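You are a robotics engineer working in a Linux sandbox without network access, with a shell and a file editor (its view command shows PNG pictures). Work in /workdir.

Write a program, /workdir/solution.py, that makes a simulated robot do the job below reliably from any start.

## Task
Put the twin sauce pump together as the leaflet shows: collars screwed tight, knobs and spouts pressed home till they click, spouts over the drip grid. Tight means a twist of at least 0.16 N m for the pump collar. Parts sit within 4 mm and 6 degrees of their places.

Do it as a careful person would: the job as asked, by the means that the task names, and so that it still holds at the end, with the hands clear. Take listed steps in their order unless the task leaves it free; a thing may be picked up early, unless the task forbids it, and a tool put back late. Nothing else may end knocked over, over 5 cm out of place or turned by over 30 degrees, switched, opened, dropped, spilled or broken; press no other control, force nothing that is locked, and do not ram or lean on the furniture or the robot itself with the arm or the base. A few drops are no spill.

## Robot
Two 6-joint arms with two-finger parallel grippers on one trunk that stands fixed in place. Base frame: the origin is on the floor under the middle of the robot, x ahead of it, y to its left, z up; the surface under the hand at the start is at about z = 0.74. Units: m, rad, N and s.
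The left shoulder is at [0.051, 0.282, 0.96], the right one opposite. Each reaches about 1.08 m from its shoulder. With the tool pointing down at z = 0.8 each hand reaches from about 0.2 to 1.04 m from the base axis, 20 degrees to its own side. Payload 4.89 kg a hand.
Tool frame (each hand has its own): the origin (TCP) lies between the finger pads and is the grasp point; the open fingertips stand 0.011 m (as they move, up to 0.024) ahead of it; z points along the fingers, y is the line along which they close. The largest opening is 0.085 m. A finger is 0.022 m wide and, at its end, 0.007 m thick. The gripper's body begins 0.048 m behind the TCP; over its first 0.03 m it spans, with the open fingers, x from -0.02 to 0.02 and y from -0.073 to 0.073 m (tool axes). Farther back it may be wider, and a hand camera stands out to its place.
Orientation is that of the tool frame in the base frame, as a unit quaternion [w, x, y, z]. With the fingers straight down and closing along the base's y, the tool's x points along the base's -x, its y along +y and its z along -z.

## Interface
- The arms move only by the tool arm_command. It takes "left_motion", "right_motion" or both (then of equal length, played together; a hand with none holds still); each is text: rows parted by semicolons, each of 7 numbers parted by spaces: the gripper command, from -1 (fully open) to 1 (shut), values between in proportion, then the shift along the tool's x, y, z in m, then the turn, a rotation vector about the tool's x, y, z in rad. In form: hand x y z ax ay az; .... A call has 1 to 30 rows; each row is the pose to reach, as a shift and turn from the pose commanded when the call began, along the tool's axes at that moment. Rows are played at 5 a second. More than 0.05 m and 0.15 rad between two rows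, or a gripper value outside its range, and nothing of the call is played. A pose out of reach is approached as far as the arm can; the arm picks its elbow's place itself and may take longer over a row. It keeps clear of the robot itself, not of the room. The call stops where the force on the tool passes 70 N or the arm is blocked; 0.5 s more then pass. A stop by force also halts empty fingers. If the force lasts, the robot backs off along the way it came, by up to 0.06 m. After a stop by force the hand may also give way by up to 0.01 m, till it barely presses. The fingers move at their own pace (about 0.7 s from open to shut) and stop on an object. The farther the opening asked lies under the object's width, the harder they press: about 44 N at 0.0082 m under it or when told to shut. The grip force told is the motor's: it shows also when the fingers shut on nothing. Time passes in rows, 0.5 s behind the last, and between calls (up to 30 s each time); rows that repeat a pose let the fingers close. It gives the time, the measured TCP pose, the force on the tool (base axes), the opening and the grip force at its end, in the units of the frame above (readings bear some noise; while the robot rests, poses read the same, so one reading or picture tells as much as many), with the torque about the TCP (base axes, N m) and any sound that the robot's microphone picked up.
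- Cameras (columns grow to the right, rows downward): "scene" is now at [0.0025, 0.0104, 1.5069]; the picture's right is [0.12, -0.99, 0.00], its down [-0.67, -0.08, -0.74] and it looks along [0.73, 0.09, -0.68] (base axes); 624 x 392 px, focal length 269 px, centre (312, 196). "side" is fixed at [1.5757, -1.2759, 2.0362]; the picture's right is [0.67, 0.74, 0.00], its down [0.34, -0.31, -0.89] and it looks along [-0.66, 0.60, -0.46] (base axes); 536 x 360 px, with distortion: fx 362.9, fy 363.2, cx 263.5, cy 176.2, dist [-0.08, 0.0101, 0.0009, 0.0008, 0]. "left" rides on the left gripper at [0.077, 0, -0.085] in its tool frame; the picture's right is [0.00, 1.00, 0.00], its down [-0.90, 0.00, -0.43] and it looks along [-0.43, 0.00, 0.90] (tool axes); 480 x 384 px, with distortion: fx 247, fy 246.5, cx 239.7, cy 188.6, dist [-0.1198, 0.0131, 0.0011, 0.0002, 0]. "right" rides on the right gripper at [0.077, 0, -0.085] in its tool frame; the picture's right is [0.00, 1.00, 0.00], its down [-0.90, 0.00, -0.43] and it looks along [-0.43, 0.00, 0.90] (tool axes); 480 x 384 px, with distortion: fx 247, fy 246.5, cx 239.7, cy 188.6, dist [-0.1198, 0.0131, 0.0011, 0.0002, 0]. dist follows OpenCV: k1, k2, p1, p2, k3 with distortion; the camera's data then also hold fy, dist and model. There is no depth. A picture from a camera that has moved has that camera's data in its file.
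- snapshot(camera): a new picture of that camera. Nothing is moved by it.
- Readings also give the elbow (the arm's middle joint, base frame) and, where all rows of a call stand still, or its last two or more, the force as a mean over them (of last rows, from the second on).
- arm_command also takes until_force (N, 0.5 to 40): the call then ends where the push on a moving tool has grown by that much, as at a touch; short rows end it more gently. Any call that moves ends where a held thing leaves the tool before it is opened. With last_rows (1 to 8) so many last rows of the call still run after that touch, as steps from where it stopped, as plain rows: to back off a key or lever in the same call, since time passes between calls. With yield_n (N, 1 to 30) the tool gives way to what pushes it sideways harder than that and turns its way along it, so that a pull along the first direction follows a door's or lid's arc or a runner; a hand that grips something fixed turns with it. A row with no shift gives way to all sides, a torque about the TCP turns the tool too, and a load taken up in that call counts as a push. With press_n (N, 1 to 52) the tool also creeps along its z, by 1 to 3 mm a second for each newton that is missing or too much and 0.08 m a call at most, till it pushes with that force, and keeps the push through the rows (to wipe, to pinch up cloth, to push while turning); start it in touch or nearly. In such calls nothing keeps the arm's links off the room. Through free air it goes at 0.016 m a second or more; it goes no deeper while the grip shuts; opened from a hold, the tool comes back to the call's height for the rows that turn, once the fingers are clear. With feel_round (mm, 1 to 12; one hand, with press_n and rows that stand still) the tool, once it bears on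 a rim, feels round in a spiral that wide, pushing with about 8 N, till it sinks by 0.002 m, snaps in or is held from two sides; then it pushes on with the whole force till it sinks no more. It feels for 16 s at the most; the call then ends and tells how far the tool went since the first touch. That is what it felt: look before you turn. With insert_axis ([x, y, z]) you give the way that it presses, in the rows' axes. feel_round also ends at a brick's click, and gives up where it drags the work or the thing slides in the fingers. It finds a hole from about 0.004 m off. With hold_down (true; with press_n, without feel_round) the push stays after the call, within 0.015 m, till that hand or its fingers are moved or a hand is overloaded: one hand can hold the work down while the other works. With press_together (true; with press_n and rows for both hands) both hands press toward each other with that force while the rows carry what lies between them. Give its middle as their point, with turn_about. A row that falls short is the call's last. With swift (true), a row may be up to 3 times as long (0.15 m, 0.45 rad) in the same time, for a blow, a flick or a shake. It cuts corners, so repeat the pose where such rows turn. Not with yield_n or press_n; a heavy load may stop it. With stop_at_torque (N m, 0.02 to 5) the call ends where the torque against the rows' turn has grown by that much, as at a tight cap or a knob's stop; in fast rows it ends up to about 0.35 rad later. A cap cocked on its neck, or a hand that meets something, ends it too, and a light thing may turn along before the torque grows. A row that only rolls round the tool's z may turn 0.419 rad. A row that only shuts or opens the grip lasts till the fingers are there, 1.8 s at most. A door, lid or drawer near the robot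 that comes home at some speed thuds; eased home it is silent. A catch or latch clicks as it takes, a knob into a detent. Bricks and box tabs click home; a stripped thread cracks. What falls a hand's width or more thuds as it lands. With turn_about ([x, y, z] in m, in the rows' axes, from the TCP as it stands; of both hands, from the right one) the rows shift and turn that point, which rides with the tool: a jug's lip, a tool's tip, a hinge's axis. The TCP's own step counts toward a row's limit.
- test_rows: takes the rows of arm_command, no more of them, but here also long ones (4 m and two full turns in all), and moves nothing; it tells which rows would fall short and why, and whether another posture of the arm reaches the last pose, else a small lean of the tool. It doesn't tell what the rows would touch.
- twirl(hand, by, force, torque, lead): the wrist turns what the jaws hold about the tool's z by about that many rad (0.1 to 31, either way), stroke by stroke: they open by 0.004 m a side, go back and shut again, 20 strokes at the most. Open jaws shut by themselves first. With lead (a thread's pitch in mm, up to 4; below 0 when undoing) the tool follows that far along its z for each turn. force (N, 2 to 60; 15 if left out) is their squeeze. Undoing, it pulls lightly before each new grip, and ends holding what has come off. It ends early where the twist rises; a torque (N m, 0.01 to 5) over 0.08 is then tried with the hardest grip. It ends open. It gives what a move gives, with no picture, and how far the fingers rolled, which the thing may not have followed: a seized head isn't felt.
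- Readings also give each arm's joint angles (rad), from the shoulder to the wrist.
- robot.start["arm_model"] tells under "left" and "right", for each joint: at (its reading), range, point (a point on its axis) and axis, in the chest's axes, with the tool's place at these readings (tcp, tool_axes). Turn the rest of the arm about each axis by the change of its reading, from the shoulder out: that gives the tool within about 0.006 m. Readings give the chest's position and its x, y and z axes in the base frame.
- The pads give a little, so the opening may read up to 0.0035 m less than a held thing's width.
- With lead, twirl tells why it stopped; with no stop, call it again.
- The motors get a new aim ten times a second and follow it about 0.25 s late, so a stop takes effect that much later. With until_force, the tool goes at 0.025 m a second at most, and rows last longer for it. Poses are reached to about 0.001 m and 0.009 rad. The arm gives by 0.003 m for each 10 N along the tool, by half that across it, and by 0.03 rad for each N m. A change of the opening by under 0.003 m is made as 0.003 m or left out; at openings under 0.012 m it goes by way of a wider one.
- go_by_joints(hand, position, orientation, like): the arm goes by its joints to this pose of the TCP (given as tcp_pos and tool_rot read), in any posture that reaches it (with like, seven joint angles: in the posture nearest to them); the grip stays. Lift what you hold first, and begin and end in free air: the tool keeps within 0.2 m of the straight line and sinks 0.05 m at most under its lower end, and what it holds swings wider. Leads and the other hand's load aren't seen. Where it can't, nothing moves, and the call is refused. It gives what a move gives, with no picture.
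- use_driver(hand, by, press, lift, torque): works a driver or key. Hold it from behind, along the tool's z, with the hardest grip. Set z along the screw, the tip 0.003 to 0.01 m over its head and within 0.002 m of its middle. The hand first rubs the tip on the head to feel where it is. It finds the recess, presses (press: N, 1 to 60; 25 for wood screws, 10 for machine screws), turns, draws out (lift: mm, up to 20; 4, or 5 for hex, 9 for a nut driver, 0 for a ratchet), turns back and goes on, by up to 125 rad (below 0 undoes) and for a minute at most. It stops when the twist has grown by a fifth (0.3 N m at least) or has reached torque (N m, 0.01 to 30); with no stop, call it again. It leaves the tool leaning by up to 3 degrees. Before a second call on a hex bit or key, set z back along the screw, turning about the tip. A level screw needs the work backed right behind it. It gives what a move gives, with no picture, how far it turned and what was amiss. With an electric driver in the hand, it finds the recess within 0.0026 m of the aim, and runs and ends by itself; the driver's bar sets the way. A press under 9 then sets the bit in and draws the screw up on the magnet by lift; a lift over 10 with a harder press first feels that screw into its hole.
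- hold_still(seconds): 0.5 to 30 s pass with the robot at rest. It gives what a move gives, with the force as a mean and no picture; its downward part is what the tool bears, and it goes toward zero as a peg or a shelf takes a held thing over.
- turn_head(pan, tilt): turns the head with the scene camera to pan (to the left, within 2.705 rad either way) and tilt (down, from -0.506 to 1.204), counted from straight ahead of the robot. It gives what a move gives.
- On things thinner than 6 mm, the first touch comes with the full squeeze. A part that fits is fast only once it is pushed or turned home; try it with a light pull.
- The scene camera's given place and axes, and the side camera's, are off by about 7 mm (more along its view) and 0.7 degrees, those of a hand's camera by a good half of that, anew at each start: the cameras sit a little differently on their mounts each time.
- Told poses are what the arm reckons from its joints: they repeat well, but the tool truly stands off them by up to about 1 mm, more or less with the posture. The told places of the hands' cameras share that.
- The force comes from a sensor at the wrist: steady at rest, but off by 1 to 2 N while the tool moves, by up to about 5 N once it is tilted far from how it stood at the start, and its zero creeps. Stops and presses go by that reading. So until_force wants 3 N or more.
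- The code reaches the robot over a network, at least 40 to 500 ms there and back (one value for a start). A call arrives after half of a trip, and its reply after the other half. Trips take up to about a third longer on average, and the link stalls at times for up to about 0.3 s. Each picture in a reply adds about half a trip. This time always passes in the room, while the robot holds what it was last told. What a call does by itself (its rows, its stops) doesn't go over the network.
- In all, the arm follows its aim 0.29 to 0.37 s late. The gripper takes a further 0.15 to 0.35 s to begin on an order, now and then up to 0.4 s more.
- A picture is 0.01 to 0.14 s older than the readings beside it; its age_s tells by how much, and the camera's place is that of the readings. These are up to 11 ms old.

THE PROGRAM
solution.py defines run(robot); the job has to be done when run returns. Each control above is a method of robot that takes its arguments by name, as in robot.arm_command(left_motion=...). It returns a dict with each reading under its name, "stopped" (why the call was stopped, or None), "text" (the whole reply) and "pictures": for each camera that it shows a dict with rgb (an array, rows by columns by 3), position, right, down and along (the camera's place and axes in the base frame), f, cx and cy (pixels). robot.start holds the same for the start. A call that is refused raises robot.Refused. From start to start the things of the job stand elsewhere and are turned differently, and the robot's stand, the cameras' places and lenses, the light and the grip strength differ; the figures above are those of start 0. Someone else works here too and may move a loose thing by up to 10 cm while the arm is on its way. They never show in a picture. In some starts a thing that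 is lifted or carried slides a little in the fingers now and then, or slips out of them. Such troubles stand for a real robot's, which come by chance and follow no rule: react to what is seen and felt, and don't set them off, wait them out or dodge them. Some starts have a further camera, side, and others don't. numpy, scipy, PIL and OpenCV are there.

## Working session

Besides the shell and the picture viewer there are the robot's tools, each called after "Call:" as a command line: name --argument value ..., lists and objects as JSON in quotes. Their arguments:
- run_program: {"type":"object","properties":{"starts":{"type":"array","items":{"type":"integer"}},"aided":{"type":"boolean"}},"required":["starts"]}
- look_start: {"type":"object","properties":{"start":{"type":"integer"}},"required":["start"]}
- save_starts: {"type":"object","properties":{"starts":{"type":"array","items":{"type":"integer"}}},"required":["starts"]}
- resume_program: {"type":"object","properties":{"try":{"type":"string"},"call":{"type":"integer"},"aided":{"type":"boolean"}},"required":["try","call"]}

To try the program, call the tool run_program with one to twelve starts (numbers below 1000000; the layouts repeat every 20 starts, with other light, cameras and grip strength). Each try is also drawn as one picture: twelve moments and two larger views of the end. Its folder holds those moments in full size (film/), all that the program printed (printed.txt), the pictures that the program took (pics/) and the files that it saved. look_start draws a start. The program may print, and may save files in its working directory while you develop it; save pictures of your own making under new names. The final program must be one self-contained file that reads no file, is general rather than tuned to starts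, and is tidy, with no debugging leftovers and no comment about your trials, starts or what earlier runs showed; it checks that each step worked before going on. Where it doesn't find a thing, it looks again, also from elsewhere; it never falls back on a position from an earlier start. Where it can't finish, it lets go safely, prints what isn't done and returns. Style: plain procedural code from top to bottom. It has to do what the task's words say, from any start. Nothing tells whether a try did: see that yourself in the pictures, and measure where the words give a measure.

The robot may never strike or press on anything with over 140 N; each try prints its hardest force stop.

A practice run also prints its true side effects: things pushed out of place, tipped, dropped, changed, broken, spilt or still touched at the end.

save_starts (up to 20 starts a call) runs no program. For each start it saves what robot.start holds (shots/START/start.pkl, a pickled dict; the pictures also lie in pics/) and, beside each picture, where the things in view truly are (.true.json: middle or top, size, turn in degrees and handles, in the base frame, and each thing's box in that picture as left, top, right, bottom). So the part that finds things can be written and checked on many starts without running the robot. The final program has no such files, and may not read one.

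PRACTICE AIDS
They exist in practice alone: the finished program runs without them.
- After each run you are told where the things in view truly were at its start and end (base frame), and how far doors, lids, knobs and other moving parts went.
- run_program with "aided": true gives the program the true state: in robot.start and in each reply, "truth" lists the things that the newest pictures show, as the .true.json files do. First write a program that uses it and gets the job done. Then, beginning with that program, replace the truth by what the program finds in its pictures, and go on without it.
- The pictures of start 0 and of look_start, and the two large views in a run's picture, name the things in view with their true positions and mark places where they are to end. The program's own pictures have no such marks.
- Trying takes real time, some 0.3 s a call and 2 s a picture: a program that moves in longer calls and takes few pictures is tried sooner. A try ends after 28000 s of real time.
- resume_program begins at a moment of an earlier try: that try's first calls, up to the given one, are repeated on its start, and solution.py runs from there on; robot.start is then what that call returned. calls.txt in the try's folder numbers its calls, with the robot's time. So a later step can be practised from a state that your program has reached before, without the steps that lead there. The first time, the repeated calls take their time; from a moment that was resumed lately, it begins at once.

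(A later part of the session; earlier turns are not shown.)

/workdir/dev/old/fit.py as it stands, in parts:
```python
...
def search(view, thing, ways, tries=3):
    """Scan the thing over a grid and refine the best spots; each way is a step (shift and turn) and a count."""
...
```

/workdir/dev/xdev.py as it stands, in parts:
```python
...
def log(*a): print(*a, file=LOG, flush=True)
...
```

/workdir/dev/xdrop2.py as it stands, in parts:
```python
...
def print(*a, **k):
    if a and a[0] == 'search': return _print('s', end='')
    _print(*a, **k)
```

Call:
run_program --starts '[118,119,120,121,122,123,124,125,126,127,128,129]'

```text
start 118: the program ran to its end; ended at 1417 s after 689 calls; force stops 0; side effects: none; picture: runs/038_start118/film.png
truly, at the start (base frame, m): sauce pump station middle [0.914, 0.065, 0.815], turned -84.0 degrees; pump cylinder middle [0.91, 0.44, 0.788], turned -90.0 degrees; valve ball middle [0.75, 0.355, 0.753], turned -90.0 degrees; pump spring middle [0.83, 0.44, 0.766], turned -90.0 degrees; pump plunger middle [0.91, 0.355, 0.791], turned -90.0 degrees; portion ring middle [0.75, 0.44, 0.751], turned -90.0 degrees; ketchup sign middle [0.75, 0.27, 0.765], turned -90.0 degrees; pump cylinder middle [0.91, -0.17, 0.788], turned -90.0 degrees; valve ball middle [0.75, -0.255, 0.753], turned -90.0 degrees; pump spring middle [0.83, -0.17, 0.766], turned -90.0 degrees; pump plunger middle [0.91, -0.255, 0.791], turned -90.0 degrees; portion ring middle [0.75, -0.17, 0.751], turned -90.0 degrees; mustard sign middle [0.75, -0.34, 0.765], turned -90.0 degrees; drip pan middle [0.685, 0.355, 0.754], turned -90.0 degrees; drip grid middle [0.685, -0.255, 0.76], turned -90.0 degrees; pump collar middle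 [0.83, 0.355, 0.752], turned -90.0 degrees
truly, at the end (base frame, m): sauce pump station middle [0.908, 0.065, 0.815], turned -90.0 degrees; pump cylinder middle [0.957, 0.13, 0.848], turned -91.0 degrees; pump spring middle [0.957, 0.129, 0.83], turned -89.0 degrees; pump plunger middle [0.958, 0.13, 0.9], turned -90.0 degrees; portion ring middle [0.958, 0.129, 0.903], turned -90.0 degrees; ketchup sign middle [1.003, 0.129, 0.896], turned -90.0 degrees; pump cylinder middle [0.958, 0.0, 0.848], turned -90.0 degrees; pump plunger middle [0.958, 0.0, 0.9], turned -90.0 degrees; portion ring middle [0.958, 0.0, 0.903], turned -90.0 degrees; mustard sign middle [1.003, 0.0, 0.896], turned -90.0 degrees; drip pan middle [0.84, 0.063, 0.764], turned -90.0 degrees; drip grid middle [0.841, 0.064, 0.774], turned -90.0 degrees; pump collar middle [0.958, 0.13, 0.888], turned -83.0 degrees; red pump knob middle [0.958, 0.13, 0.95], turned -90.0 degrees; pump spout middle [0.87, 0.129, 0.916], turned -90.0 degrees; pump collar middle [0.958, 0.0, 0.888], turned -82.0 degrees
All parts are fitted.

start 119: the program ran to its end; ended at 1335 s after 707 calls; force stops 0; side effects: none; picture: runs/038_start119/film.png
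truly, at the start (base frame, m): sauce pump station middle [0.974, 0.064, 0.815], turned -93.0 degrees; pump cylinder middle [0.91, 0.44, 0.788], turned -90.0 degrees; valve ball middle [0.75, 0.355, 0.753], turned -90.0 degrees; pump spring middle [0.83, 0.44, 0.766], turned -90.0 degrees; pump plunger middle [0.91, 0.355, 0.791], turned -90.0 degrees; portion ring middle [0.75, 0.44, 0.751], turned -90.0 degrees; ketchup sign middle [0.75, 0.27, 0.765], turned -90.0 degrees; pump cylinder middle [0.91, -0.17, 0.788], turned -90.0 degrees; valve ball middle [0.75, -0.255, 0.753], turned -90.0 degrees; pump spring middle [0.83, -0.17, 0.766], turned -90.0 degrees; pump plunger middle [0.91, -0.255, 0.791], turned -90.0 degrees; portion ring middle [0.75, -0.17, 0.751], turned -90.0 degrees; mustard sign middle [0.75, -0.34, 0.765], turned -90.0 degrees; drip pan middle [0.685, 0.355, 0.754], turned -90.0 degrees; drip grid middle [0.685, -0.255, 0.76], turned -90.0 degrees; pump collar middle [0.83, 0.355, 0.752], turned -90.0 degrees
truly, at the end (base frame, m): sauce pump station middle [0.975, 0.065, 0.815], turned -92.0 degrees; pump cylinder middle [1.027, 0.127, 0.848], turned -92.0 degrees; pump spring middle [1.027, 0.127, 0.83], turned -92.0 degrees; pump plunger middle [1.027, 0.127, 0.9], turned -92.0 degrees; portion ring middle [1.027, 0.127, 0.903], turned -79.0 degrees; ketchup sign middle [1.074, 0.126, 0.896], turned -92.0 degrees; pump cylinder middle [1.022, -0.002, 0.848], turned -93.0 degrees; pump spring middle [1.022, -0.001, 0.83], turned -95.0 degrees; pump plunger middle [1.022, -0.002, 0.9], turned -93.0 degrees; portion ring middle [1.022, -0.003, 0.903], turned -93.0 degrees; mustard sign middle [1.068, -0.004, 0.896], turned -92.0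 degrees; drip pan middle [0.908, 0.066, 0.764], turned -92.0 degrees; drip grid middle [0.907, 0.067, 0.774], turned -93.0 degrees; pump collar middle [1.027, 0.128, 0.888], turned -87.0 degrees; red pump knob middle [1.027, 0.127, 0.95], turned -92.0 degrees; pump spout middle [0.939, 0.131, 0.916], turned -92.0 degrees
search right grid
All parts are fitted.

start 120: the program ran to its end; ended at 1340 s after 700 calls; force stops 0; side effects: none; picture: runs/038_start120/film.png
truly, at the start (base frame, m): sauce pump station middle [0.957, 0.061, 0.815], turned -90.0 degrees; pump cylinder middle [0.91, 0.44, 0.788], turned -90.0 degrees; valve ball middle [0.75, 0.355, 0.753], turned -90.0 degrees; pump spring middle [0.83, 0.44, 0.766], turned -90.0 degrees; pump plunger middle [0.91, 0.355, 0.791], turned -90.0 degrees; portion ring middle [0.75, 0.44, 0.751], turned -90.0 degrees; ketchup sign middle [0.75, 0.27, 0.765], turned -90.0 degrees; pump cylinder middle [0.91, -0.17, 0.788], turned -90.0 degrees; valve ball middle [0.75, -0.255, 0.753], turned -90.0 degrees; pump spring middle [0.83, -0.17, 0.766], turned -90.0 degrees; pump plunger middle [0.91, -0.255, 0.791], turned -90.0 degrees; portion ring middle [0.75, -0.17, 0.751], turned -90.0 degrees; mustard sign middle [0.75, -0.34, 0.765], turned -90.0 degrees; drip pan middle [0.685, 0.355, 0.754], turned -90.0 degrees; drip grid middle [0.685, -0.255, 0.76], turned -90.0 degrees; pump collar middle [0.83, 0.355, 0.752], turned -90.0 degrees
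truly, at the end (base frame, m): sauce pump station middle [0.951, 0.063, 0.815], turned -90.0 degrees; pump cylinder middle [1.001, 0.128, 0.848], turned -90.0 degrees; pump plunger middle [1.001, 0.128, 0.9], turned -90.0 degrees; portion ring middle [1.001, 0.128, 0.903], turned -90.0 degrees; ketchup sign middle [1.047, 0.128, 0.896], turned -90.0 degrees; pump cylinder middle [1.002, -0.001, 0.848], turned -90.0 degrees; pump spring middle [1.001, 0.0, 0.83], turned -89.0 degrees; pump plunger middle [1.002, -0.002, 0.9], turned -90.0 degrees; portion ring middle [1.001, -0.002, 0.903], turned -90.0 degrees; mustard sign middle [1.047, -0.001, 0.896], turned -90.0 degrees; drip pan middle [0.884, 0.062, 0.764], turned -90.0 degrees; drip grid middle [0.884, 0.063, 0.774], turned -90.0 degrees; pump collar middle [1.001, 0.128, 0.888], turned -84.0 degrees; red pump knob middle [1.001, 0.128, 0.95], turned -88.0 degrees; pump spout middle [0.913, 0.127, 0.916], turned -89.0 degrees; pump collar middle [1.001, -0.002, 0.888], turned -82.0 degrees
search left spout
All parts are fitted.

start 121: the program ran to its end; ended at 1631 s after 764 calls; force stops 0; side effects: none; picture: runs/038_start121/film.png
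truly, at the start (base frame, m): sauce pump station middle [0.92, 0.049, 0.815], turned -93.0 degrees; pump cylinder middle [0.91, 0.44, 0.788], turned -90.0 degrees; valve ball middle [0.75, 0.355, 0.753], turned -90.0 degrees; pump spring middle [0.83, 0.44, 0.766], turned -90.0 degrees; pump plunger middle [0.91, 0.355, 0.791], turned -90.0 degrees; portion ring middle [0.75, 0.44, 0.751], turned -90.0 degrees; ketchup sign middle [0.75, 0.27, 0.765], turned -90.0 degrees; pump cylinder middle [0.91, -0.173, 0.788], turned -91.0 degrees; valve ball middle [0.75, -0.257, 0.753], turned -91.0 degrees; pump spring middle [0.83, -0.173, 0.766], turned -91.0 degrees; pump plunger middle [0.91, -0.258, 0.791], turned -91.0 degrees; portion ring middle [0.75, -0.172, 0.751], turned -91.0 degrees; mustard sign middle [0.749, -0.342, 0.765], turned -91.0 degrees; drip pan middle [0.685, 0.355, 0.754], turned -90.0 degrees; drip grid middle [0.685, -0.256, 0.76], turned -91.0 degrees; pump collar middle [0.83, 0.355, 0.752], turned -90.0 degrees
truly, at the end (base frame, m): sauce pump station middle [0.913, 0.05, 0.815], turned -91.0 degrees; pump cylinder middle [0.965, 0.114, 0.848], turned -74.0 degrees; pump plunger middle [0.965, 0.114, 0.9], turned -91.0 degrees; portion ring middle [0.965, 0.114, 0.903], turned -91.0 degrees; ketchup sign middle [1.01, 0.113, 0.896], turned -91.0 degrees; pump cylinder middle [0.963, -0.015, 0.848], turned -92.0 degrees; pump spring middle [0.963, -0.014, 0.83], turned -92.0 degrees; pump plunger middle [0.963, -0.016, 0.9], turned -92.0 degrees; portion ring middle [0.963, -0.016, 0.903], turned -92.0 degrees; mustard sign middle [1.008, -0.017, 0.896], turned -91.0 degrees; drip pan middle [0.846, 0.05, 0.764], turned -91.0 degrees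; drip grid middle [0.846, 0.052, 0.774], turned -91.0 degrees; pump collar middle [0.965, 0.114, 0.888], turned -86.0 degrees; red pump knob middle [0.965, 0.114, 0.95], turned -91.0 degrees; pump spout middle [0.876, 0.116, 0.916], turned -91.0 degrees; pump collar middle [0.962, -0.016, 0.888], turned 149.0 degrees
search left cylinder
search left cylinder
All parts are fitted.

start 122: the program ran to its end; ended at 1309 s after 690 calls; force stops 0; side effects: none; picture: runs/038_start122/film.png
truly, at the start (base frame, m): sauce pump station middle [0.888, 0.058, 0.815], turned -95.0 degrees; pump cylinder middle [0.899, 0.448, 0.788], turned -87.0 degrees; valve ball middle [0.744, 0.354, 0.753], turned -87.0 degrees; pump spring middle [0.819, 0.443, 0.766], turned -87.0 degrees; pump plunger middle [0.904, 0.363, 0.791], turned -87.0 degrees; portion ring middle [0.739, 0.439, 0.751], turned -87.0 degrees; ketchup sign middle [0.748, 0.269, 0.765], turned -87.0 degrees; pump cylinder middle [0.905, -0.171, 0.788], turned -87.0 degrees; valve ball middle [0.749, -0.263, 0.753], turned -87.0 degrees; pump spring middle [0.825, -0.175, 0.766], turned -87.0 degrees; pump plunger middle [0.909, -0.256, 0.791], turned -87.0 degrees; portion ring middle [0.745, -0.179, 0.751], turned -87.0 degrees; mustard sign middle [0.753, -0.348, 0.765], turned -87.0 degrees; drip pan middle [0.679, 0.351, 0.754], turned -87.0 degrees; drip grid middle [0.684, -0.266, 0.76], turned -87.0 degrees; pump collar middle [0.824, 0.358, 0.752], turned -87.0 degrees
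truly, at the end (base frame, m): sauce pump station middle [0.881, 0.06, 0.815], turned -91.0 degrees; pump cylinder middle [0.932, 0.123, 0.848], turned -88.0 degrees; pump spring middle [0.932, 0.123, 0.83], turned -86.0 degrees; pump plunger middle [0.932, 0.124, 0.9], turned -91.0 degrees; portion ring middle [0.932, 0.123, 0.903], turned -91.0 degrees; ketchup sign middle [0.977, 0.123, 0.896], turned -91.0 degrees; pump cylinder middle [0.929, -0.007, 0.848], turned -87.0 degrees; pump plunger middle [0.93, -0.006, 0.9], turned -91.0 degrees; portion ring middle [0.93, -0.006, 0.903], turned -91.0 degrees; mustard sign middle [0.976, -0.007, 0.896], turned -91.0 degrees; drip pan middle [0.814, 0.059, 0.764], turned -91.0 degrees; drip grid middle [0.814, 0.06, 0.774], turned -90.0 degrees; pump collar middle [0.932, 0.124, 0.888], turned -84.0 degrees; red pump knob middle [0.932, 0.124, 0.95], turned -91.0 degrees; pump spout middle [0.843, 0.125, 0.916], turned -91.0 degrees; pump collar middle [0.93, -0.006, 0.888], turned -84.0 degrees
search right grid
All parts are fitted.

start 123: the program ran to its end; ended at 1436 s after 721 calls; force stops 0; side effects: none; picture: runs/038_start123/film.png
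truly, at the start (base frame, m): sauce pump station middle [0.893, 0.06, 0.815], turned -95.0 degrees; pump cylinder middle [0.91, 0.44, 0.788], turned -90.0 degrees; valve ball middle [0.75, 0.355, 0.753], turned -90.0 degrees; pump spring middle [0.83, 0.44, 0.766], turned -90.0 degrees; pump plunger middle [0.91, 0.355, 0.791], turned -90.0 degrees; portion ring middle [0.75, 0.44, 0.751], turned -90.0 degrees; ketchup sign middle [0.75, 0.27, 0.765], turned -90.0 degrees; pump cylinder middle [0.91, -0.17, 0.788], turned -90.0 degrees; valve ball middle [0.75, -0.255, 0.753], turned -90.0 degrees; pump spring middle [0.83, -0.17, 0.766], turned -90.0 degrees; pump plunger middle [0.91, -0.255, 0.791], turned -90.0 degrees; portion ring middle [0.75, -0.17, 0.751], turned -90.0 degrees; mustard sign middle [0.75, -0.34, 0.765], turned -90.0 degrees; drip pan middle [0.685, 0.355, 0.754], turned -90.0 degrees; drip grid middle [0.685, -0.255, 0.76], turned -90.0 degrees; pump collar middle [0.83, 0.355, 0.752], turned -90.0 degrees
truly, at the end (base frame, m): sauce pump station middle [0.89, 0.06, 0.815], turned -92.0 degrees; pump cylinder middle [0.942, 0.123, 0.848], turned -93.0 degrees; pump spring middle [0.942, 0.124, 0.83], turned -91.0 degrees; pump plunger middle [0.943, 0.123, 0.9], turned -92.0 degrees; portion ring middle [0.943, 0.123, 0.903], turned -92.0 degrees; ketchup sign middle [0.988, 0.122, 0.896], turned -92.0 degrees; pump cylinder middle [0.938, -0.007, 0.848], turned -91.0 degrees; pump plunger middle [0.937, -0.007, 0.9], turned -93.0 degrees; portion ring middle [0.938, -0.007, 0.903], turned -92.0 degrees; mustard sign middle [0.984, -0.008, 0.896], turned -92.0 degrees; drip pan middle [0.823, 0.061, 0.764], turned -92.0 degrees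; drip grid middle [0.824, 0.062, 0.774], turned -92.0 degrees; pump collar middle [0.942, 0.123, 0.888], turned -84.0 degrees; red pump knob middle [0.943, 0.123, 0.95], turned -92.0 degrees; pump spout middle [0.854, 0.126, 0.916], turned -92.0 degrees; pump collar middle [0.938, -0.007, 0.888], turned -86.0 degrees
search right spring
All parts are fitted.

start 124: the program ran to its end; ended at 1721 s after 781 calls; force stops 0; side effects: none; picture: runs/038_start124/film.png
truly, at the start (base frame, m): sauce pump station middle [0.957, 0.048, 0.815], turned -92.0 degrees; pump cylinder middle [0.912, 0.439, 0.788], turned -90.0 degrees; valve ball middle [0.752, 0.354, 0.753], turned -90.0 degrees; pump spring middle [0.832, 0.439, 0.766], turned -90.0 degrees; pump plunger middle [0.912, 0.354, 0.791], turned -90.0 degrees; portion ring middle [0.752, 0.439, 0.751], turned -90.0 degrees; ketchup sign middle [0.753, 0.269, 0.765], turned -90.0 degrees; pump cylinder middle [0.91, -0.17, 0.788], turned -90.0 degrees; valve ball middle [0.75, -0.255, 0.753], turned -90.0 degrees; pump spring middle [0.83, -0.17, 0.766], turned -90.0 degrees; pump plunger middle [0.91, -0.255, 0.791], turned -90.0 degrees; portion ring middle [0.75, -0.17, 0.751], turned -90.0 degrees; mustard sign middle [0.75, -0.34, 0.765], turned -90.0 degrees; drip pan middle [0.687, 0.354, 0.754], turned -90.0 degrees; drip grid middle [0.685, -0.255, 0.76], turned -90.0 degrees; pump collar middle [0.832, 0.354, 0.752], turned -90.0 degrees
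truly, at the end (base frame, m): sauce pump station middle [0.952, 0.049, 0.815], turned -90.0 degrees; pump cylinder middle [1.002, 0.114, 0.848], turned -93.0 degrees; pump spring middle [1.002, 0.115, 0.83], turned -82.0 degrees; pump plunger middle [1.002, 0.114, 0.9], turned -94.0 degrees; portion ring middle [1.001, 0.114, 0.903], turned -71.0 degrees; ketchup sign middle [1.047, 0.114, 0.896], turned -89.0 degrees; pump cylinder middle [1.002, -0.015, 0.848], turned -88.0 degrees; pump plunger middle [1.002, -0.015, 0.9], turned -83.0 degrees; portion ring middle [1.002, -0.015, 0.903], turned -91.0 degrees; mustard sign middle [1.049, -0.016, 0.896], turned -90.0 degrees; drip pan middle [0.885, 0.048, 0.764], turned -89.0 degrees; drip grid middle [0.884, 0.049, 0.774], turned -90.0 degrees; pump collar middle [1.002, 0.114, 0.888], turned -82.0 degrees; red pump knob middle [1.002, 0.114, 0.95], turned -94.0 degrees; pump spout middle [0.914, 0.113, 0.916], turned -88.0 degrees; pump collar middle [1.003, -0.016, 0.888], turned -81.0 degrees
search right knob
All parts are fitted.

start 125: the program ran to its end; ended at 1314 s after 691 calls; force stops 0; side effects: none; picture: runs/038_start125/film.png
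truly, at the start (base frame, m): sauce pump station middle [0.947, 0.061, 0.815], turned -93.0 degrees; pump cylinder middle [0.91, 0.44, 0.788], turned -90.0 degrees; valve ball middle [0.75, 0.355, 0.753], turned -90.0 degrees; pump plunger middle [0.91, 0.355, 0.791], turned -90.0 degrees; portion ring middle [0.75, 0.44, 0.751], turned -90.0 degrees; ketchup sign middle [0.75, 0.27, 0.765], turned -90.0 degrees; pump cylinder middle [0.91, -0.17, 0.788], turned -90.0 degrees; valve ball middle [0.75, -0.255, 0.753], turned -90.0 degrees; pump spring middle [0.83, -0.17, 0.766], turned -90.0 degrees; pump plunger middle [0.91, -0.255, 0.791], turned -90.0 degrees; portion ring middle [0.75, -0.17, 0.751], turned -90.0 degrees; mustard sign middle [0.75, -0.34, 0.765], turned -90.0 degrees; drip pan middle [0.685, 0.355, 0.754], turned -90.0 degrees; drip grid middle [0.685, -0.255, 0.76], turned -90.0 degrees; pump collar middle [0.83, 0.355, 0.752], turned -90.0 degrees; red pump knob middle [0.807, 0.27, 0.756], turned -90.0 degrees
truly, at the end (base frame, m): sauce pump station middle [0.941, 0.062, 0.815], turned -92.0 degrees; pump cylinder middle [0.992, 0.125, 0.848], turned -91.0 degrees; pump plunger middle [0.993, 0.125, 0.9], turned -92.0 degrees; portion ring middle [0.993, 0.125, 0.903], turned -92.0 degrees; ketchup sign middle [1.04, 0.124, 0.896], turned -92.0 degrees; pump cylinder middle [0.989, -0.005, 0.848], turned -93.0 degrees; pump plunger middle [0.989, -0.004, 0.9], turned -92.0 degrees; portion ring middle [0.989, -0.004, 0.903], turned -92.0 degrees; mustard sign middle [1.035, -0.005, 0.896], turned -91.0 degrees; drip pan middle [0.873, 0.063, 0.764], turned -91.0 degrees; drip grid middle [0.872, 0.064, 0.774], turned -91.0 degrees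; pump collar middle [0.993, 0.125, 0.888], turned -84.0 degrees; red pump knob middle [0.993, 0.125, 0.95], turned -92.0 degrees; pump spout middle [0.904, 0.128, 0.916], turned -93.0 degrees; pump collar middle [0.989, -0.004, 0.888], turned -83.0 degrees; yellow pump knob middle [0.989, -0.004, 0.95], turned -100.0 degrees
All parts are fitted.

start 126: the program ran to its end; ended at 1631 s after 728 calls; force stops 0; side effects: none; picture: runs/038_start126/film.png
truly, at the start (base frame, m): sauce pump station middle [0.905, 0.068, 0.815], turned -88.0 degrees; pump cylinder middle [0.91, 0.44, 0.788], turned -90.0 degrees; valve ball middle [0.75, 0.355, 0.753], turned -90.0 degrees; pump spring middle [0.83, 0.44, 0.766], turned -90.0 degrees; pump plunger middle [0.91, 0.355, 0.791], turned -90.0 degrees; portion ring middle [0.75, 0.44, 0.751], turned -90.0 degrees; ketchup sign middle [0.75, 0.27, 0.765], turned -90.0 degrees; pump cylinder middle [0.915, -0.183, 0.788], turned -91.0 degrees; valve ball middle [0.753, -0.265, 0.753], turned -91.0 degrees; pump spring middle [0.835, -0.181, 0.766], turned -91.0 degrees; pump plunger middle [0.913, -0.268, 0.791], turned -91.0 degrees; portion ring middle [0.755, -0.18, 0.751], turned -91.0 degrees; mustard sign middle [0.751, -0.35, 0.765], turned -91.0 degrees; drip pan middle [0.685, 0.355, 0.754], turned -90.0 degrees; drip grid middle [0.688, -0.263, 0.76], turned -91.0 degrees; pump collar middle [0.83, 0.355, 0.752], turned -90.0 degrees
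truly, at the end (base frame, m): sauce pump station middle [0.899, 0.067, 0.815], turned -92.0 degrees; pump cylinder middle [0.95, 0.13, 0.848], turned -92.0 degrees; pump plunger middle [0.95, 0.13, 0.9], turned -82.0 degrees; portion ring middle [0.95, 0.13, 0.903], turned -91.0 degrees; ketchup sign middle [0.998, 0.129, 0.896], turned -92.0 degrees; pump cylinder middle [0.946, 0.0, 0.848], turned -91.0 degrees; pump plunger middle [0.946, 0.0, 0.9], turned -90.0 degrees; portion ring middle [0.946, 0.0, 0.903], turned -95.0 degrees; mustard sign middle [0.992, -0.001, 0.896], turned -92.0 degrees; drip pan middle [0.83, 0.07, 0.764], turned -92.0 degrees; drip grid middle [0.83, 0.072, 0.774], turned -92.0 degrees; pump collar middle [0.951, 0.13, 0.888], turned -82.0 degrees; red pump knob middle [0.95, 0.13, 0.95], turned -92.0 degrees; pump spout middle [0.863, 0.133, 0.916], turned -92.0 degrees; pump collar middle [0.947, 0.0, 0.888], turned -85.0 degrees; yellow pump knob middle [0.946, 0.0, 0.95], turned -91.0 degrees
search right spring
slide left plunger [ 0.   0.  -8.5]
slide left plunger [  0.    0.  -10.4]
All parts are fitted.

start 127: the program ran to its end; ended at 1306 s after 685 calls; force stops 0; side effects: none; picture: runs/038_start127/film.png
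truly, at the start (base frame, m): sauce pump station middle [0.934, 0.061, 0.815], turned -85.0 degrees; pump cylinder middle [0.913, 0.443, 0.788], turned -92.0 degrees; valve ball middle [0.75, 0.363, 0.753], turned -92.0 degrees; pump spring middle [0.833, 0.445, 0.766], turned -92.0 degrees; pump plunger middle [0.91, 0.358, 0.791], turned -92.0 degrees; portion ring middle [0.753, 0.448, 0.751], turned -92.0 degrees; ketchup sign middle [0.748, 0.278, 0.765], turned -92.0 degrees; pump cylinder middle [0.91, -0.171, 0.788], turned -89.0 degrees; valve ball middle [0.751, -0.259, 0.753], turned -89.0 degrees; pump spring middle [0.83, -0.172, 0.766], turned -89.0 degrees; pump plunger middle [0.911, -0.256, 0.791], turned -89.0 degrees; portion ring middle [0.75, -0.174, 0.751], turned -89.0 degrees; mustard sign middle [0.752, -0.344, 0.765], turned -89.0 degrees; drip pan middle [0.686, 0.365, 0.754], turned -92.0 degrees; drip grid middle [0.686, -0.259, 0.76], turned -89.0 degrees; pump collar middle [0.83, 0.36, 0.752], turned -92.0 degrees
truly, at the end (base frame, m): sauce pump station middle [0.929, 0.061, 0.815], turned -88.0 degrees; pump cylinder middle [0.977, 0.127, 0.848], turned -87.0 degrees; pump plunger middle [0.978, 0.127, 0.9], turned -88.0 degrees; portion ring middle [0.977, 0.127, 0.903], turned -88.0 degrees; ketchup sign middle [1.024, 0.129, 0.896], turned -88.0 degrees; pump cylinder middle [0.981, -0.003, 0.848], turned -87.0 degrees; pump plunger middle [0.981, -0.002, 0.9], turned -93.0 degrees; portion ring middle [0.98, -0.002, 0.903], turned -89.0 degrees; mustard sign middle [1.026, -0.001, 0.896], turned -89.0 degrees; drip pan middle [0.862, 0.058, 0.764], turned -88.0 degrees; drip grid middle [0.862, 0.059, 0.774], turned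 -88.0 degrees; pump collar middle [0.977, 0.128, 0.888], turned -79.0 degrees; red pump knob middle [0.978, 0.127, 0.95], turned -88.0 degrees; pump spout middle [0.889, 0.125, 0.916], turned -88.0 degrees; pump collar middle [0.981, -0.002, 0.888], turned -81.0 degrees; yellow pump knob middle [0.981, -0.002, 0.95], turned -94.0 degrees
All parts are fitted.

start 128: the program ran to its end; ended at 1430 s after 697 calls; force stops 0; side effects: none; picture: runs/038_start128/film.png
truly, at the start (base frame, m): sauce pump station middle [0.916, 0.057, 0.815], turned -83.0 degrees; pump cylinder middle [0.909, 0.44, 0.788], turned -90.0 degrees; valve ball middle [0.748, 0.356, 0.753], turned -90.0 degrees; pump spring middle [0.829, 0.441, 0.766], turned -90.0 degrees; pump plunger middle [0.908, 0.355, 0.791], turned -90.0 degrees; portion ring middle [0.749, 0.441, 0.751], turned -90.0 degrees; ketchup sign middle [0.748, 0.271, 0.765], turned -90.0 degrees; pump cylinder middle [0.91, -0.17, 0.788], turned -90.0 degrees; valve ball middle [0.75, -0.255, 0.753], turned -90.0 degrees; pump spring middle [0.83, -0.17, 0.766], turned -90.0 degrees; pump plunger middle [0.91, -0.255, 0.791], turned -90.0 degrees; portion ring middle [0.75, -0.17, 0.751], turned -90.0 degrees; mustard sign middle [0.75, -0.34, 0.765], turned -90.0 degrees; drip pan middle [0.683, 0.357, 0.754], turned -90.0 degrees; drip grid middle [0.685, -0.255, 0.76], turned -90.0 degrees; pump collar middle [0.828, 0.356, 0.752], turned -90.0 degrees
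truly, at the end (base frame, m): sauce pump station middle [0.91, 0.059, 0.815], turned -90.0 degrees; pump cylinder middle [0.96, 0.124, 0.848], turned -84.0 degrees; pump spring middle [0.959, 0.123, 0.83], turned -86.0 degrees; pump plunger middle [0.96, 0.124, 0.9], turned -90.0 degrees; portion ring middle [0.96, 0.124, 0.903], turned -90.0 degrees; ketchup sign middle [1.007, 0.124, 0.896], turned -90.0 degrees; pump cylinder middle [0.961, -0.006, 0.848], turned -89.0 degrees; pump plunger middle [0.961, -0.006, 0.9], turned -90.0 degrees; portion ring middle [0.96, -0.006, 0.903], turned -90.0 degrees; mustard sign middle [1.006, -0.006, 0.896], turned -90.0 degrees; drip pan middle [0.843, 0.057, 0.764], turned -90.0 degrees; drip grid middle [0.842, 0.058, 0.774], turned -89.0 degrees; pump collar middle [0.959, 0.124, 0.888], turned -83.0 degrees; red pump knob middle [0.96, 0.124, 0.95], turned -90.0 degrees; pump spout middle [0.871, 0.123, 0.916], turned -89.0 degrees; pump collar middle [0.961, -0.006, 0.888], turned -82.0 degrees
search right grid
All parts are fitted.

start 129: the program ran to its end; ended at 1418 s after 703 calls; force stops 0; side effects: none; picture: runs/038_start129/film.png
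truly, at the start (base frame, m): sauce pump station middle [0.905, 0.051, 0.815], turned -89.0 degrees; pump cylinder middle [0.91, 0.44, 0.788], turned -90.0 degrees; valve ball middle [0.75, 0.355, 0.753], turned -90.0 degrees; pump spring middle [0.83, 0.44, 0.766], turned -90.0 degrees; pump plunger middle [0.91, 0.355, 0.791], turned -90.0 degrees; portion ring middle [0.75, 0.44, 0.751], turned -90.0 degrees; ketchup sign middle [0.75, 0.27, 0.765], turned -90.0 degrees; pump cylinder middle [0.91, -0.17, 0.788], turned -90.0 degrees; valve ball middle [0.75, -0.255, 0.753], turned -90.0 degrees; pump spring middle [0.83, -0.17, 0.766], turned -90.0 degrees; pump plunger middle [0.91, -0.255, 0.791], turned -90.0 degrees; portion ring middle [0.75, -0.17, 0.751], turned -90.0 degrees; mustard sign middle [0.75, -0.34, 0.765], turned -90.0 degrees; drip pan middle [0.685, 0.355, 0.754], turned -90.0 degrees; drip grid middle [0.685, -0.255, 0.76], turned -90.0 degrees; pump collar middle [0.83, 0.355, 0.752], turned -90.0 degrees
truly, at the end (base frame, m): sauce pump station middle [0.9, 0.052, 0.815], turned -88.0 degrees; pump cylinder middle [0.947, 0.118, 0.848], turned -88.0 degrees; pump spring middle [0.948, 0.118, 0.83], turned -88.0 degrees; pump plunger middle [0.948, 0.118, 0.9], turned -88.0 degrees; portion ring middle [0.947, 0.117, 0.903], turned -88.0 degrees; ketchup sign middle [0.995, 0.119, 0.896], turned -88.0 degrees; pump cylinder middle [0.952, -0.011, 0.848], turned -88.0 degrees; pump plunger middle [0.951, -0.011, 0.9], turned -89.0 degrees; portion ring middle [0.951, -0.011, 0.903], turned -85.0 degrees; mustard sign middle [0.997, -0.01, 0.896], turned -88.0 degrees; drip pan middle [0.832, 0.05, 0.764], turned -89.0 degrees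; drip grid middle [0.832, 0.049, 0.774], turned -90.0 degrees; pump collar middle [0.948, 0.118, 0.888], turned -82.0 degrees; red pump knob middle [0.948, 0.118, 0.95], turned -88.0 degrees; pump spout middle [0.86, 0.115, 0.916], turned -87.0 degrees; pump collar middle [0.951, -0.012, 0.888], turned -80.0 degrees
search right ring
All parts are fitted.
```

```bash
cd /workdir; for s in 118 119 120 121 122 123 124 125 126 127 128 129; do echo "== $s: snaps $(grep -c snap runs/038_start$s/log.txt) feel $(grep -c feel_round runs/038_start$s/log.txt) twirl $(grep -c "'by': 16" runs/038_start$s/log.txt) heard: $(grep -o "heard[^']*" runs/038_start$s/log.txt | sed 's/[0-9.]* s//g' | sort | uniq -c | tr '\n' ';' | cut -c1-300)"; done; grep -h "'by': 16" runs/038_start*/log.txt | sed 's/.*\] F/F/' | cut -c1-200
```

```text
== 118: snaps 4 feel 0 twirl 2 heard:       2 heard: thud;      4 heard:nap;
== 119: snaps 4 feel 0 twirl 2 heard:       1 heard: thud;      4 heard:nap;
== 120: snaps 4 feel 1 twirl 2 heard:       4 heard:nap;
== 121: snaps 4 feel 1 twirl 2 heard:       2 heard: thud;      4 heard:nap;
== 122: snaps 4 feel 0 twirl 2 heard:       1 heard: thud;      4 heard:nap;
== 123: snaps 4 feel 0 twirl 2 heard:       4 heard:nap;
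== 124: snaps 5 feel 2 twirl 2 heard:       1 heard: pop;      1 heard: thud;      5 heard:nap;
== 125: snaps 4 feel 0 twirl 2 heard:       2 heard: thud;      4 heard:nap;
== 126: snaps 4 feel 4 twirl 2 heard:       4 heard:nap;
== 127: snaps 4 feel 1 twirl 2 heard:       1 heard: thud;      4 heard:nap;
== 128: snaps 4 feel 1 twirl 2 heard:       1 heard: thud;      4 heard:nap;
== 129: snaps 4 feel 3 twirl 2 heard:       2 heard: thud;      4 heard:nap;
F [0.2, -0.2, 0.6] o 0.0696 g 0.1 the twist at the wrist rose to the torque asked for ['fingers rolled: 12.235', 'strokes: 7']
F [0.0, 0.2, 0.6] o 0.07 g 0.1 the twist at the wrist rose to the torque asked for ['fingers rolled: 12.584', 'strokes: 7']
F [0.6, -0.2, -0.4] o 0.07 g 0.1 the twist at the wrist rose to the torque asked for ['fingers rolled: 12.235', 'strokes: 7']
F [0.0, 0.2, -0.7] o 0.07 g 0.0 the twist at the wrist rose to the torque asked for ['fingers rolled: 12.095', 'strokes: 7']
F [0.3, 0.1, 0.7] o 0.0696 g 0.0 the twist at the wrist rose to the torque asked for ['fingers rolled: 12.235', 'strokes: 7']
F [0.6, -0.1, -0.2] o 0.0699 g 0.1 the twist at the wrist rose to the torque asked for ['fingers rolled: 12.078', 'strokes: 7']
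F [0.2, 0.2, -0.1] o 0.0699 g 0.0 the twist at the wrist rose to the torque asked for ['fingers rolled: 12.252', 'strokes: 7']
F [-0.3, -0.1, 0.5] o 0.0697 g 0.1 the twist at the wrist rose to the torque asked for ['fingers rolled: 13.893', 'strokes: 7']
F [0.3, -0.2, 0.3] o 0.0696 g 0.1 the twist at the wrist rose to the torque asked for ['fingers rolled: 12.235', 'strokes: 7']
F [0.7, 0.2, -0.2] o 0.0696 g 0.1 the twist at the wrist rose to the torque asked for ['fingers rolled: 12.497', 'strokes: 7']
F [-0.1, 0.5, 0.6] o 0.0696 g 0.0 the twist at the wrist rose to the torque asked for ['fingers rolled: 12.235', 'strokes: 7']
F [0.0, -0.2, -1.4] o 0.0696 g 0.1 the twist at the wrist rose to the torque asked for ['fingers rolled: 12.497', 'strokes: 7']
F [0.2, 0.4, 0.6] o 0.0696 g 0.0 the twist at the wrist rose to the torque asked for ['fingers rolled: 12.235', 'strokes: 7']
F [-0.2, 0.1, 0.2] o 0.0704 g 0.0 the twist at the wrist rose to the torque asked for ['fingers rolled: 12.06', 'strokes: 7']
F [0.2, -0.4, 0.5] o 0.0696 g 0.0 the twist at the wrist rose to the torque asked for ['fingers rolled: 12.235', 'strokes: 7']
F [0.8, -0.2, -0.1] o 0.0699 g 0.0 the twist at the wrist rose to the torque asked for ['fingers rolled: 12.566', 'strokes: 7']
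F [0.0, -0.2, -0.3] o 0.0699 g 0.1 the twist at the wrist rose to the torque asked for ['fingers rolled: 12.322', 'strokes: 7']
F [-0.2, 1.0, 0.5] o 0.0699 g 0.0 the twist at the wrist rose to the torque asked for ['fingers rolled: 12.566', 'strokes: 7']
F [-0.4, 0.7, 0.3] o 0.0703 g 0.1 the twist at the wrist rose to the torque asked for ['fingers rolled: 12.409', 'strokes: 7']
F [-0.6, 0.2, -0.3] o 0.0697 g 0.1 the twist at the wrist rose to the torque asked for ['fingers rolled: 12.095', 'strokes: 7']
F [0.5, 0.1, 0.7] o 0.0697 g 0.2 the twist at the wrist rose to the torque asked for ['fingers rolled: 12.235', 'strokes: 7']
F [0.2, 0.5, 0.9] o 0.0697 g 0.2 the twist at the wrist rose to the torque asked for ['fingers rolled: 12.078', 'strokes: 7']
F [0.5, -0.9, 0.3] o 0.0701 g 0.1 the twist at the wrist rose to the torque asked for ['fingers rolled: 12.252', 'strokes: 7']
F [0.4, -0.8, 0.6] o 0.0691 g 0.1 the twist at the wrist rose to the torque asked for ['fingers rolled: 12.182', 'strokes: 7']
```

View /workdir/runs/038_start121/film.png

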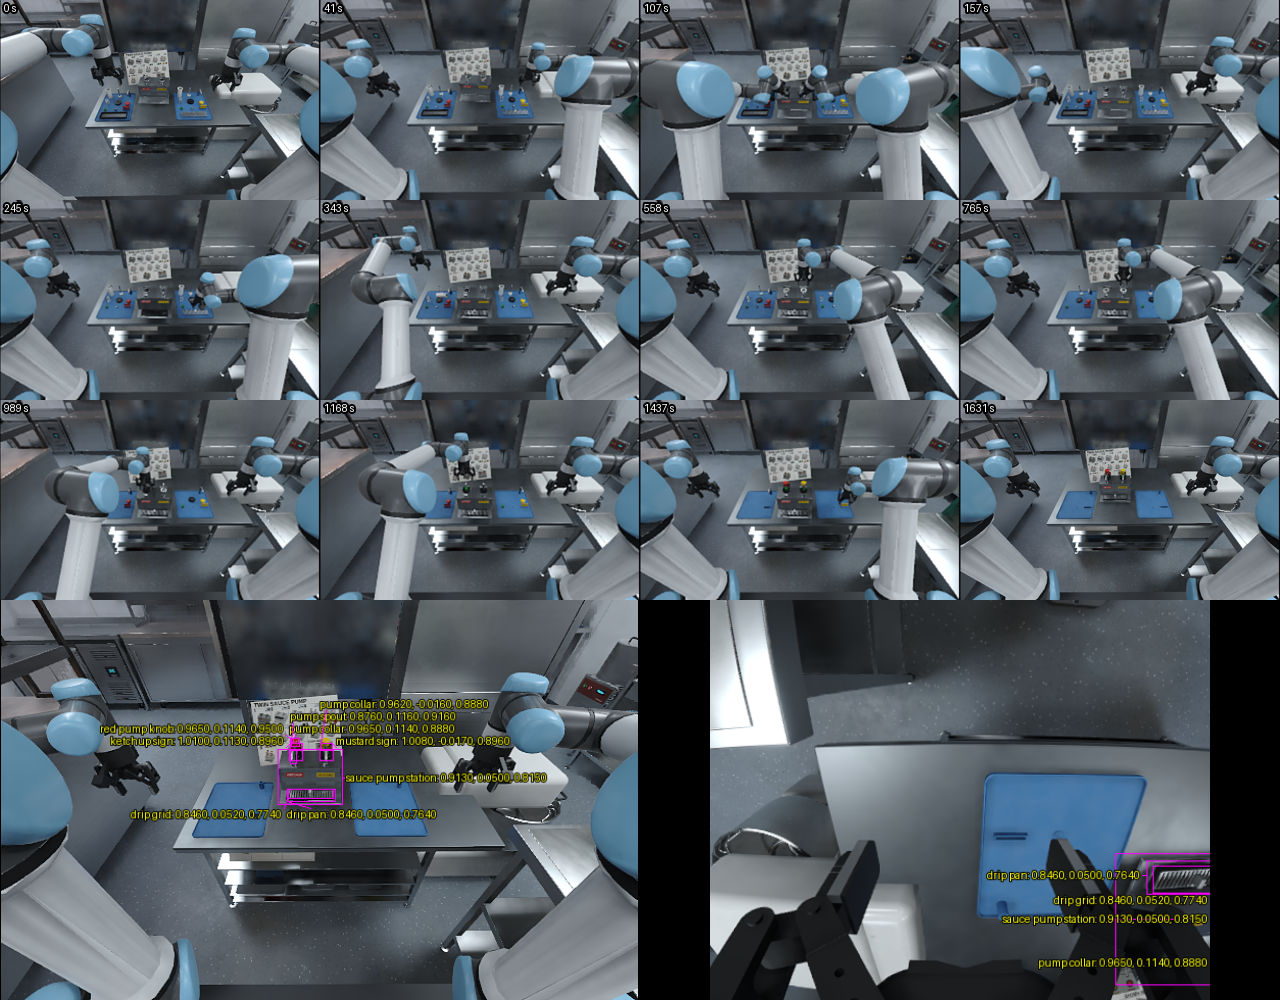

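```bash
cd /workdir; n=$(grep -n "heard: pop" runs/038_start124/log.txt | cut -d: -f1); sed -n "$((n-22)),$((n+26))p" runs/038_start124/log.txt | cut -c1-250
```

```text
   look v108 right call 593
    FREE knob spot [923.8  66.1 740. ] 1 mid [900.5  89.3 784.1] tilt 92 s 0.34 n 111 
    NOVELTY 0.43
     596 right {} [806.9  23.8 966.3] F [-19.6, -13.8, 57.7] o 0.0852 g 0.1  ['heard: snap']
   look v109 right call 597
   look v110 right call 601
   look v111 right call 605
   look v112 right call 609
    FREE knob spot [914.1  30.3 740. ] 1 mid [889.2  58.8 758.3] tilt 105 s 0.00 n 156 
    NOVELTY 1.0
   look v113 right call 612
   look v114 right call 614
   look v115 right call 616
   look v116 right call 618
    FREE knob spot [789.6 -14.9 940.3] 4 mid [789.2 -14.7 950.8] tilt 2 s 0.38 n 456 
    NOVELTY 1.0
    plan [789.2 -14.7 945.8] yaw -0.0 lean 0.0 slant 0.0 merit 4.3
   look v117 right call 620
    locate knob 0.008 [788.9 -14.6 938.9] [0. 0. 0.] s 0.45 m 0.45 n 129 
    plan [788.9 -14.6 945.9] yaw -0.0 lean 0.0 slant 0.0 merit 4.4
    plan [788.9 -14.6 945.9] yaw -0.0 lean 0.0 slant 0.0 merit 4.4
     623 right {'until_force': 5} [789.  -14.1 968.8] F [0.0, 0.3, 0.2] o 0.056 g 0.0  
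     625 right {} [ 789.1  -14.4 1023.7] F [-0.6, -0.6, -0.6] o 0.0376 g 43.9  ['heard: pop']
  take [ 0.  -0.  30.1] o 0.0376 [0. 0. 0.]
   look v118 right call 628
    locate station 0.004 [739.3  50.1 740.4] [0.  0.  0.1] s 0.55 m 0.55 n 320 
     630 right {'until_force': 5} [789.9 -14.4 987.6] F [-0.2, 0.0, -0.1] o 0.0376 g 44.0  
     636 right {'until_force': 5} [789.3 -14.3 970.4] F [-0.5, -0.1, 0.5] o 0.0376 g 44.1 stopped in row 6 (right hand): the force on the tool changed by as much as was asked; the commanded pose now l 
      foot [ 49.8 -64.3 200. ]
     640 right {'until_force': 5} [789.5 -14.9 987.1] F [-0.6, -0.2, 1.7] o 0.012 g 0.2 stopped in row 5 (right hand): the force on the tool changed by as much as was asked; the commanded pose now l 
     641 right {'press_n': 25} [789.2 -15.  985.8] F [-1.8, -1.0, 25.5] o 0.012 g 0.2  ['heard: snap']
     642 right {'press_n': 2} [789.  -15.2 986.1] F [-0.4, -0.1, 1.0] o 0.012 g 0.0  
STEP left sign call 644 t 1407.2
   look v119 left call 647
  overview
   look v120 left call 650
    locate sign 0.008 [752.8 268.2 744.2] [ 0.   0.  -0.1] s 0.62 m 0.62 n 62 
     652 left {'until_force': 5} [752.5 268.2 836. ] F [0.1, 0.2, 0.9] o 0.068 g 0.1  
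   look v121 left call 653
    locate sign 0.008 [753.2 268.2 744.2] [0. 0. 0.] s 0.61 m 0.61 n 62 
     655 left {'until_force': 5} [753.7 268.2 788.2] F [0.4, 0.3, 1.2] o 0.068 g 0.1  
  take [ 0.3 -0.  44.4] o 0.05 [0. 0. 0.]
   look v122 left call 661
    locate station 0.004 [739.   49.5 741.3] [0.  0.  0.2] s 0.46 m 0.46 n 242 
     663 left {'until_force': 5} [835.6 115.1 942.2] F [0.1, 0.2, 1.2] o 0.05 g 43.6  
     668 left {'until_force': 5} [835.5 114.9 919.5] F [0.7, -0.3, 1.4] o 0.05 g 43.6 stopped in row 7 (left hand): the force on the tool changed by as much as was asked; the commanded pose now li 
      foot [ 96.1  65.2 133.8]
   look v123 left call 673
    locate sign 0.003 [833.2 114.  876.1] [ 0.1 -0.1  1.2] s 0.62 m 0.62 n 62 
```

```bash
cd /workdir; W=210 sh dev/lg.sh 038_start121 "STEP left cylinder" "STEP right cylinder" 2>/dev/null | head -70 || true; cat dev/lg.sh
```

```text
STEP left cylinder call 132 t 282.0
  overview
    locate cylinder 0.008 [919.9 443.1 744.1] [0.  0.  0.2] s 0.01 m 0.04 n 170 
  take None
  SEARCH left cylinder False
    locate cylinder 0.15 [1063.7  556.4  744. ] [0.  0.  0.2] s 0.11 m 0.12 n 234 
  overview
    CHANGED [[885.4, 345.5, 744.0], [965.0, 481.3, 740.0], [922.1, 91.8, 740.0]]
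    CHANGED [[885.2, 345.5, 744.0], [965.1, 481.4, 740.0], [922.4, 85.5, 740.0]]
    FREE cylinder spot [885.4 345.5 744. ] 4 mid [877.  341.7 763.4] tilt 87 s 0.67 n 453 
    NOVELTY 1.0
    plan [876.3 335.1 753.6] yaw -1.68 lean 1.4 slant 0.11 merit 0.9
    locate cylinder 0.008 [882.3 386.9 762.5] [86.1 -9.2  0. ] s 0.75 m 0.75 n 144 
    plan [876.9 336.6 753.6] yaw -1.68 lean 1.4 slant 0.11 merit 2.7
     180 left uf5 [877.3 333.7 839.3] F [0.0, 0.0, -0.7] o 0.0547 g 0.0  
    locate cylinder 0.008 [882.6 387.5 762.4] [86.1 -9.2  0. ] s 0.65 m 0.65 n 144 
    plan [877.2 337.2 753.5] yaw -1.68 lean 1.4 slant 0.11 merit 2.6
     183 left uf5 [877.5 334.2 780.6] F [-0.7, 0.3, 0.0] o 0.0552 g 0.6 
  take [51.1 -0.  25.6] o 0.0368 [  5.4   4.8 -96. ]
  SETDOWN 1.4
     190 left uf5 [732.   48.3 928.7] F [-4.1, 3.9, 0.6] o 0.0368 g 42.6 
  SEARCH left cylinder True
  overview
    CHANGED [[785.9, -2.2, 874.5], [750.6, 93.7, 874.5], [965.0, 481.1, 740.0]]
    CHANGED [[965.1, 481.1, 740.0], [922.3, 77.8, 740.0], [919.4, -95.8, 740.0]]
    FREE cylinder spot [785.9  -2.2 874.5] 4 mid [784.4   1.1 923. ] tilt 151 s 0.18 n 484 
    NOVELTY 0.88
    FREE cylinder spot [748.5  47.9 874.5] 4 mid [750.2  47.1 918.8] tilt 0 s 0.57 n 730 
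    plan [750.2  47.1 947.8] yaw -0.0 lean 0.0 slant 0.0 merit 7.6
    locate cylinder 0.008 [750.1  47.  874.9] [0. 0. 0.] s 0.65 m 0.65 n 169 
    plan [750.1  47.  947.9] yaw -0.0 lean 0.0 slant 0.0 merit 7.6
    plan [750.1  47.  947.9] yaw -0.0 lean 0.0 slant 0.0 merit 7.6
     218 left uf5 [750.   47.  969.9] F [-0.4, 0.1, 0.0] o 0.0623 g 0.1  
  take [ 0.3 -0.3 95.2] o 0.0439 [0. 0. 0.]
    locate station 0.004 [740.   48.7 739.7] [ 0.   0.  -1.5] s 0.58 m 0.58 n 557 
     226 left uf5 [792.1 112.9 991.3] F [0.1, 0.3, -0.2] o 0.0439 g 42.7  
     231 left uf5 [791.1 112.  911. ] F [-0.3, 0.1, -0.3] o 0.0439 g 42.9  
      foot [50.1 65.1 76.1]
    locate tray 0.005 [791.9 111.2 807.7] [0. 0. 0.] s 0.63 m 0.63 n 45 
  SEATED left cylinder True
STEP right cylinder call 237 t 512.6
# usage: lg.sh run_dir from-pattern to-pattern
sed -n "/$2/,/$3/p" /workdir/runs/$1/log.txt | grep -v "look v" | sed -e "s/stopped in row.*//" -e "s/{'until_force': \([0-9]\)}/uf\1/" -e "s/'insert_axis': \[[^]]*\]//" | cut -c1-${W:-200}
```

```bash
cd /workdir; sed -n '/STEP right knob/,/look v109/p' runs/038_start124/log.txt | cut -c1-330
```

```text
STEP right knob call 513 t 1145.7
   look v088 right call 516
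  overview
   look v089 right call 519
    locate knob 0.008 [ 807.1 -340.3  743.9] [0.  0.  0.2] s 0.42 m 0.42 n 129 
     521 right {'until_force': 5} [ 807.  -340.6  817.5] F [0.0, 0.2, 0.5] o 0.0564 g 0.1  
   look v090 right call 522
    locate knob 0.008 [ 807.  -340.2  744. ] [0.  0.  0.2] s 0.46 m 0.46 n 129 
     524 right {'until_force': 5} [ 807.5 -339.6  774. ] F [0.0, 0.4, 0.5] o 0.0564 g 0.0  
  take [ 0.4 -0.  30.2] o 0.038 [0.  0.  0.2]
   look v091 right call 530
    locate station 0.004 [739.4  50.  740.6] [0.  0.  0.2] s 0.55 m 0.55 n 317 
     532 right {'until_force': 5} [790.  -15.2 989. ] F [0.0, -0.4, 0.5] o 0.038 g 44.1  
     538 right {'until_force': 5} [790.4 -15.3 969.4] F [0.2, -0.1, 1.7] o 0.038 g 43.8 stopped in row 6 (right hand): the force on the tool changed by as much as was asked; the commanded pose now l 
      foot [ 50.2 -65.2 198.6]
     542 right {'until_force': 5} [789.7 -14.6 987. ] F [0.1, -0.5, 5.2] o 0.012 g 0.5  
  SEARCH right knob True
   look v092 right call 546
  overview
    CHANGED [[824.9, 11.0, 874.5], [923.8, 66.1, 740.0], [914.1, 30.3, 740.0]]
    CHANGED [[923.8, 66.2, 740.0], [913.4, 279.2, 744.0], [971.2, -179.2, 740.0]]
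   look v093 right call 548
   look v094 right call 550
   look v095 right call 552
   look v096 right call 554
    FREE knob spot [824.9  11.  874.5] 4 mid [800.1   7.1 907. ] tilt 85 s 0.16 n 377 
    NOVELTY 1.0
   look v097 right call 556
   look v098 right call 558
   look v099 right call 560
   look v100 right call 562
    FREE knob spot [800.6   6.8 874.5] 4 mid [799.    7.4 912.2] tilt 80 s 0.14 n 473 
    NOVELTY 1.0
   look v101 right call 565
   look v102 right call 569
   look v103 right call 573
   look v104 right call 577
    FREE knob spot [ 807.  -340.2  744. ] 4 mid [ 801.5 -369.1  764.5] tilt 61 s 0.00 n 620 
    NOVELTY 0.2
   look v105 right call 581
   look v106 right call 585
   look v107 right call 589
   look v108 right call 593
    FREE knob spot [923.8  66.1 740. ] 1 mid [900.5  89.3 784.1] tilt 92 s 0.34 n 111 
    NOVELTY 0.43
     596 right {} [806.9  23.8 966.3] F [-19.6, -13.8, 57.7] o 0.0852 g 0.1  ['heard: snap']
   look v109 right call 597
```

```bash
cd /workdir; grep -h "o 0.01[12]" runs/038_start*/log.txt runs/032_start*/log.txt | grep until_force | grep " 9[89][0-9]\.[0-9]*\] F\| 98[0-9]\. *\] F" | sed 's/.*\(9[89][0-9]\.[0-9 ]*\)\] F \(\[[^]]*\]\).*g [0-9.]* *\(.\{0,17\}\).*/\1 \3/' | sort | awk '{print $1, $5}' | tr '\n' ';'; echo; echo; for s in 118 119 120 121 122 123 124 125 126 127 128 129; do python3 - $s <<'E'
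import re,sys
s=sys.argv[1]
big=[]
for l in open(f'/workdir/runs/038_start{s}/log.txt'):
    m=re.search(r' F \[([^]]*)\]',l)
    if m and 'press_n' not in l:
        f=[float(x) for x in m.group(1).split(',')]
        n=sum(x*x for x in f)**.5
        if n>7: big.append((l.split()[0], round(n)))
print(s,big)
E
done
```

```text
980. ;980.1 ;980.3 ;980.4 ;980.4 ;980.5 ;980.6 ;980.7 ;980.7 ;980.8 ;980.9 ;980.9 ;980.9 ;980.9 ;981. ;981. ;981. ;981. ;981.1 ;981.2 ;981.4 ;981.5 ;981.5 ;981.6 ;981.6 ;981.6 ;981.7 ;981.8 ;981.9 ;982. ;982.1 ;982.2 ;982.2 ;982.2 ;982.2 ;982.4 ;982.4 ;982.4 ;982.6 ;982.8 ;986.8 5;986.9 5;987. ;987. 5;987.1 5;987.2 5;987.3 5;987.3 5;987.3 5;987.4 5;987.4 5;987.4 5;987.4 5;987.4 5;987.4 5;987.5 5;987.5 5;987.5 5;987.5 5;987.5 5;987.5 5;987.6 5;987.6 5;987.6 5;987.6 5;987.7 ;987.7 5;987.7 5;987.7 5;987.7 5;987.7 5;987.8 5;987.8 5;987.8 5;987.9 5;987.9 5;988. 5;988. 5;988. 5;988. 5;988. 5;988.1 5;988.1 5;988.2 5;988.4 5;988.5 5;997.7 ;997.8 ;997.8 ;998.1 ;998.2 ;998.2 ;998.3 ;998.4 ;998.4 ;998.6 ;998.6 ;998.7 ;998.7 ;998.8 ;998.8 ;998.9 ;998.9 ;998.9 ;998.9 ;998.9 ;998.9 ;998.9 ;999.1 ;999.1 ;999.1 ;999.2 ;999.3 ;999.3 ;999.4 ;999.6 ;999.6 ;999.6 ;999.6 ;999.6 ;999.8 ;999.8 ;999.9 ;

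118 []
119 []
120 []
121 []
122 []
123 []
124 [('596', 62)]
125 []
126 []
127 []
128 []
129 []
```

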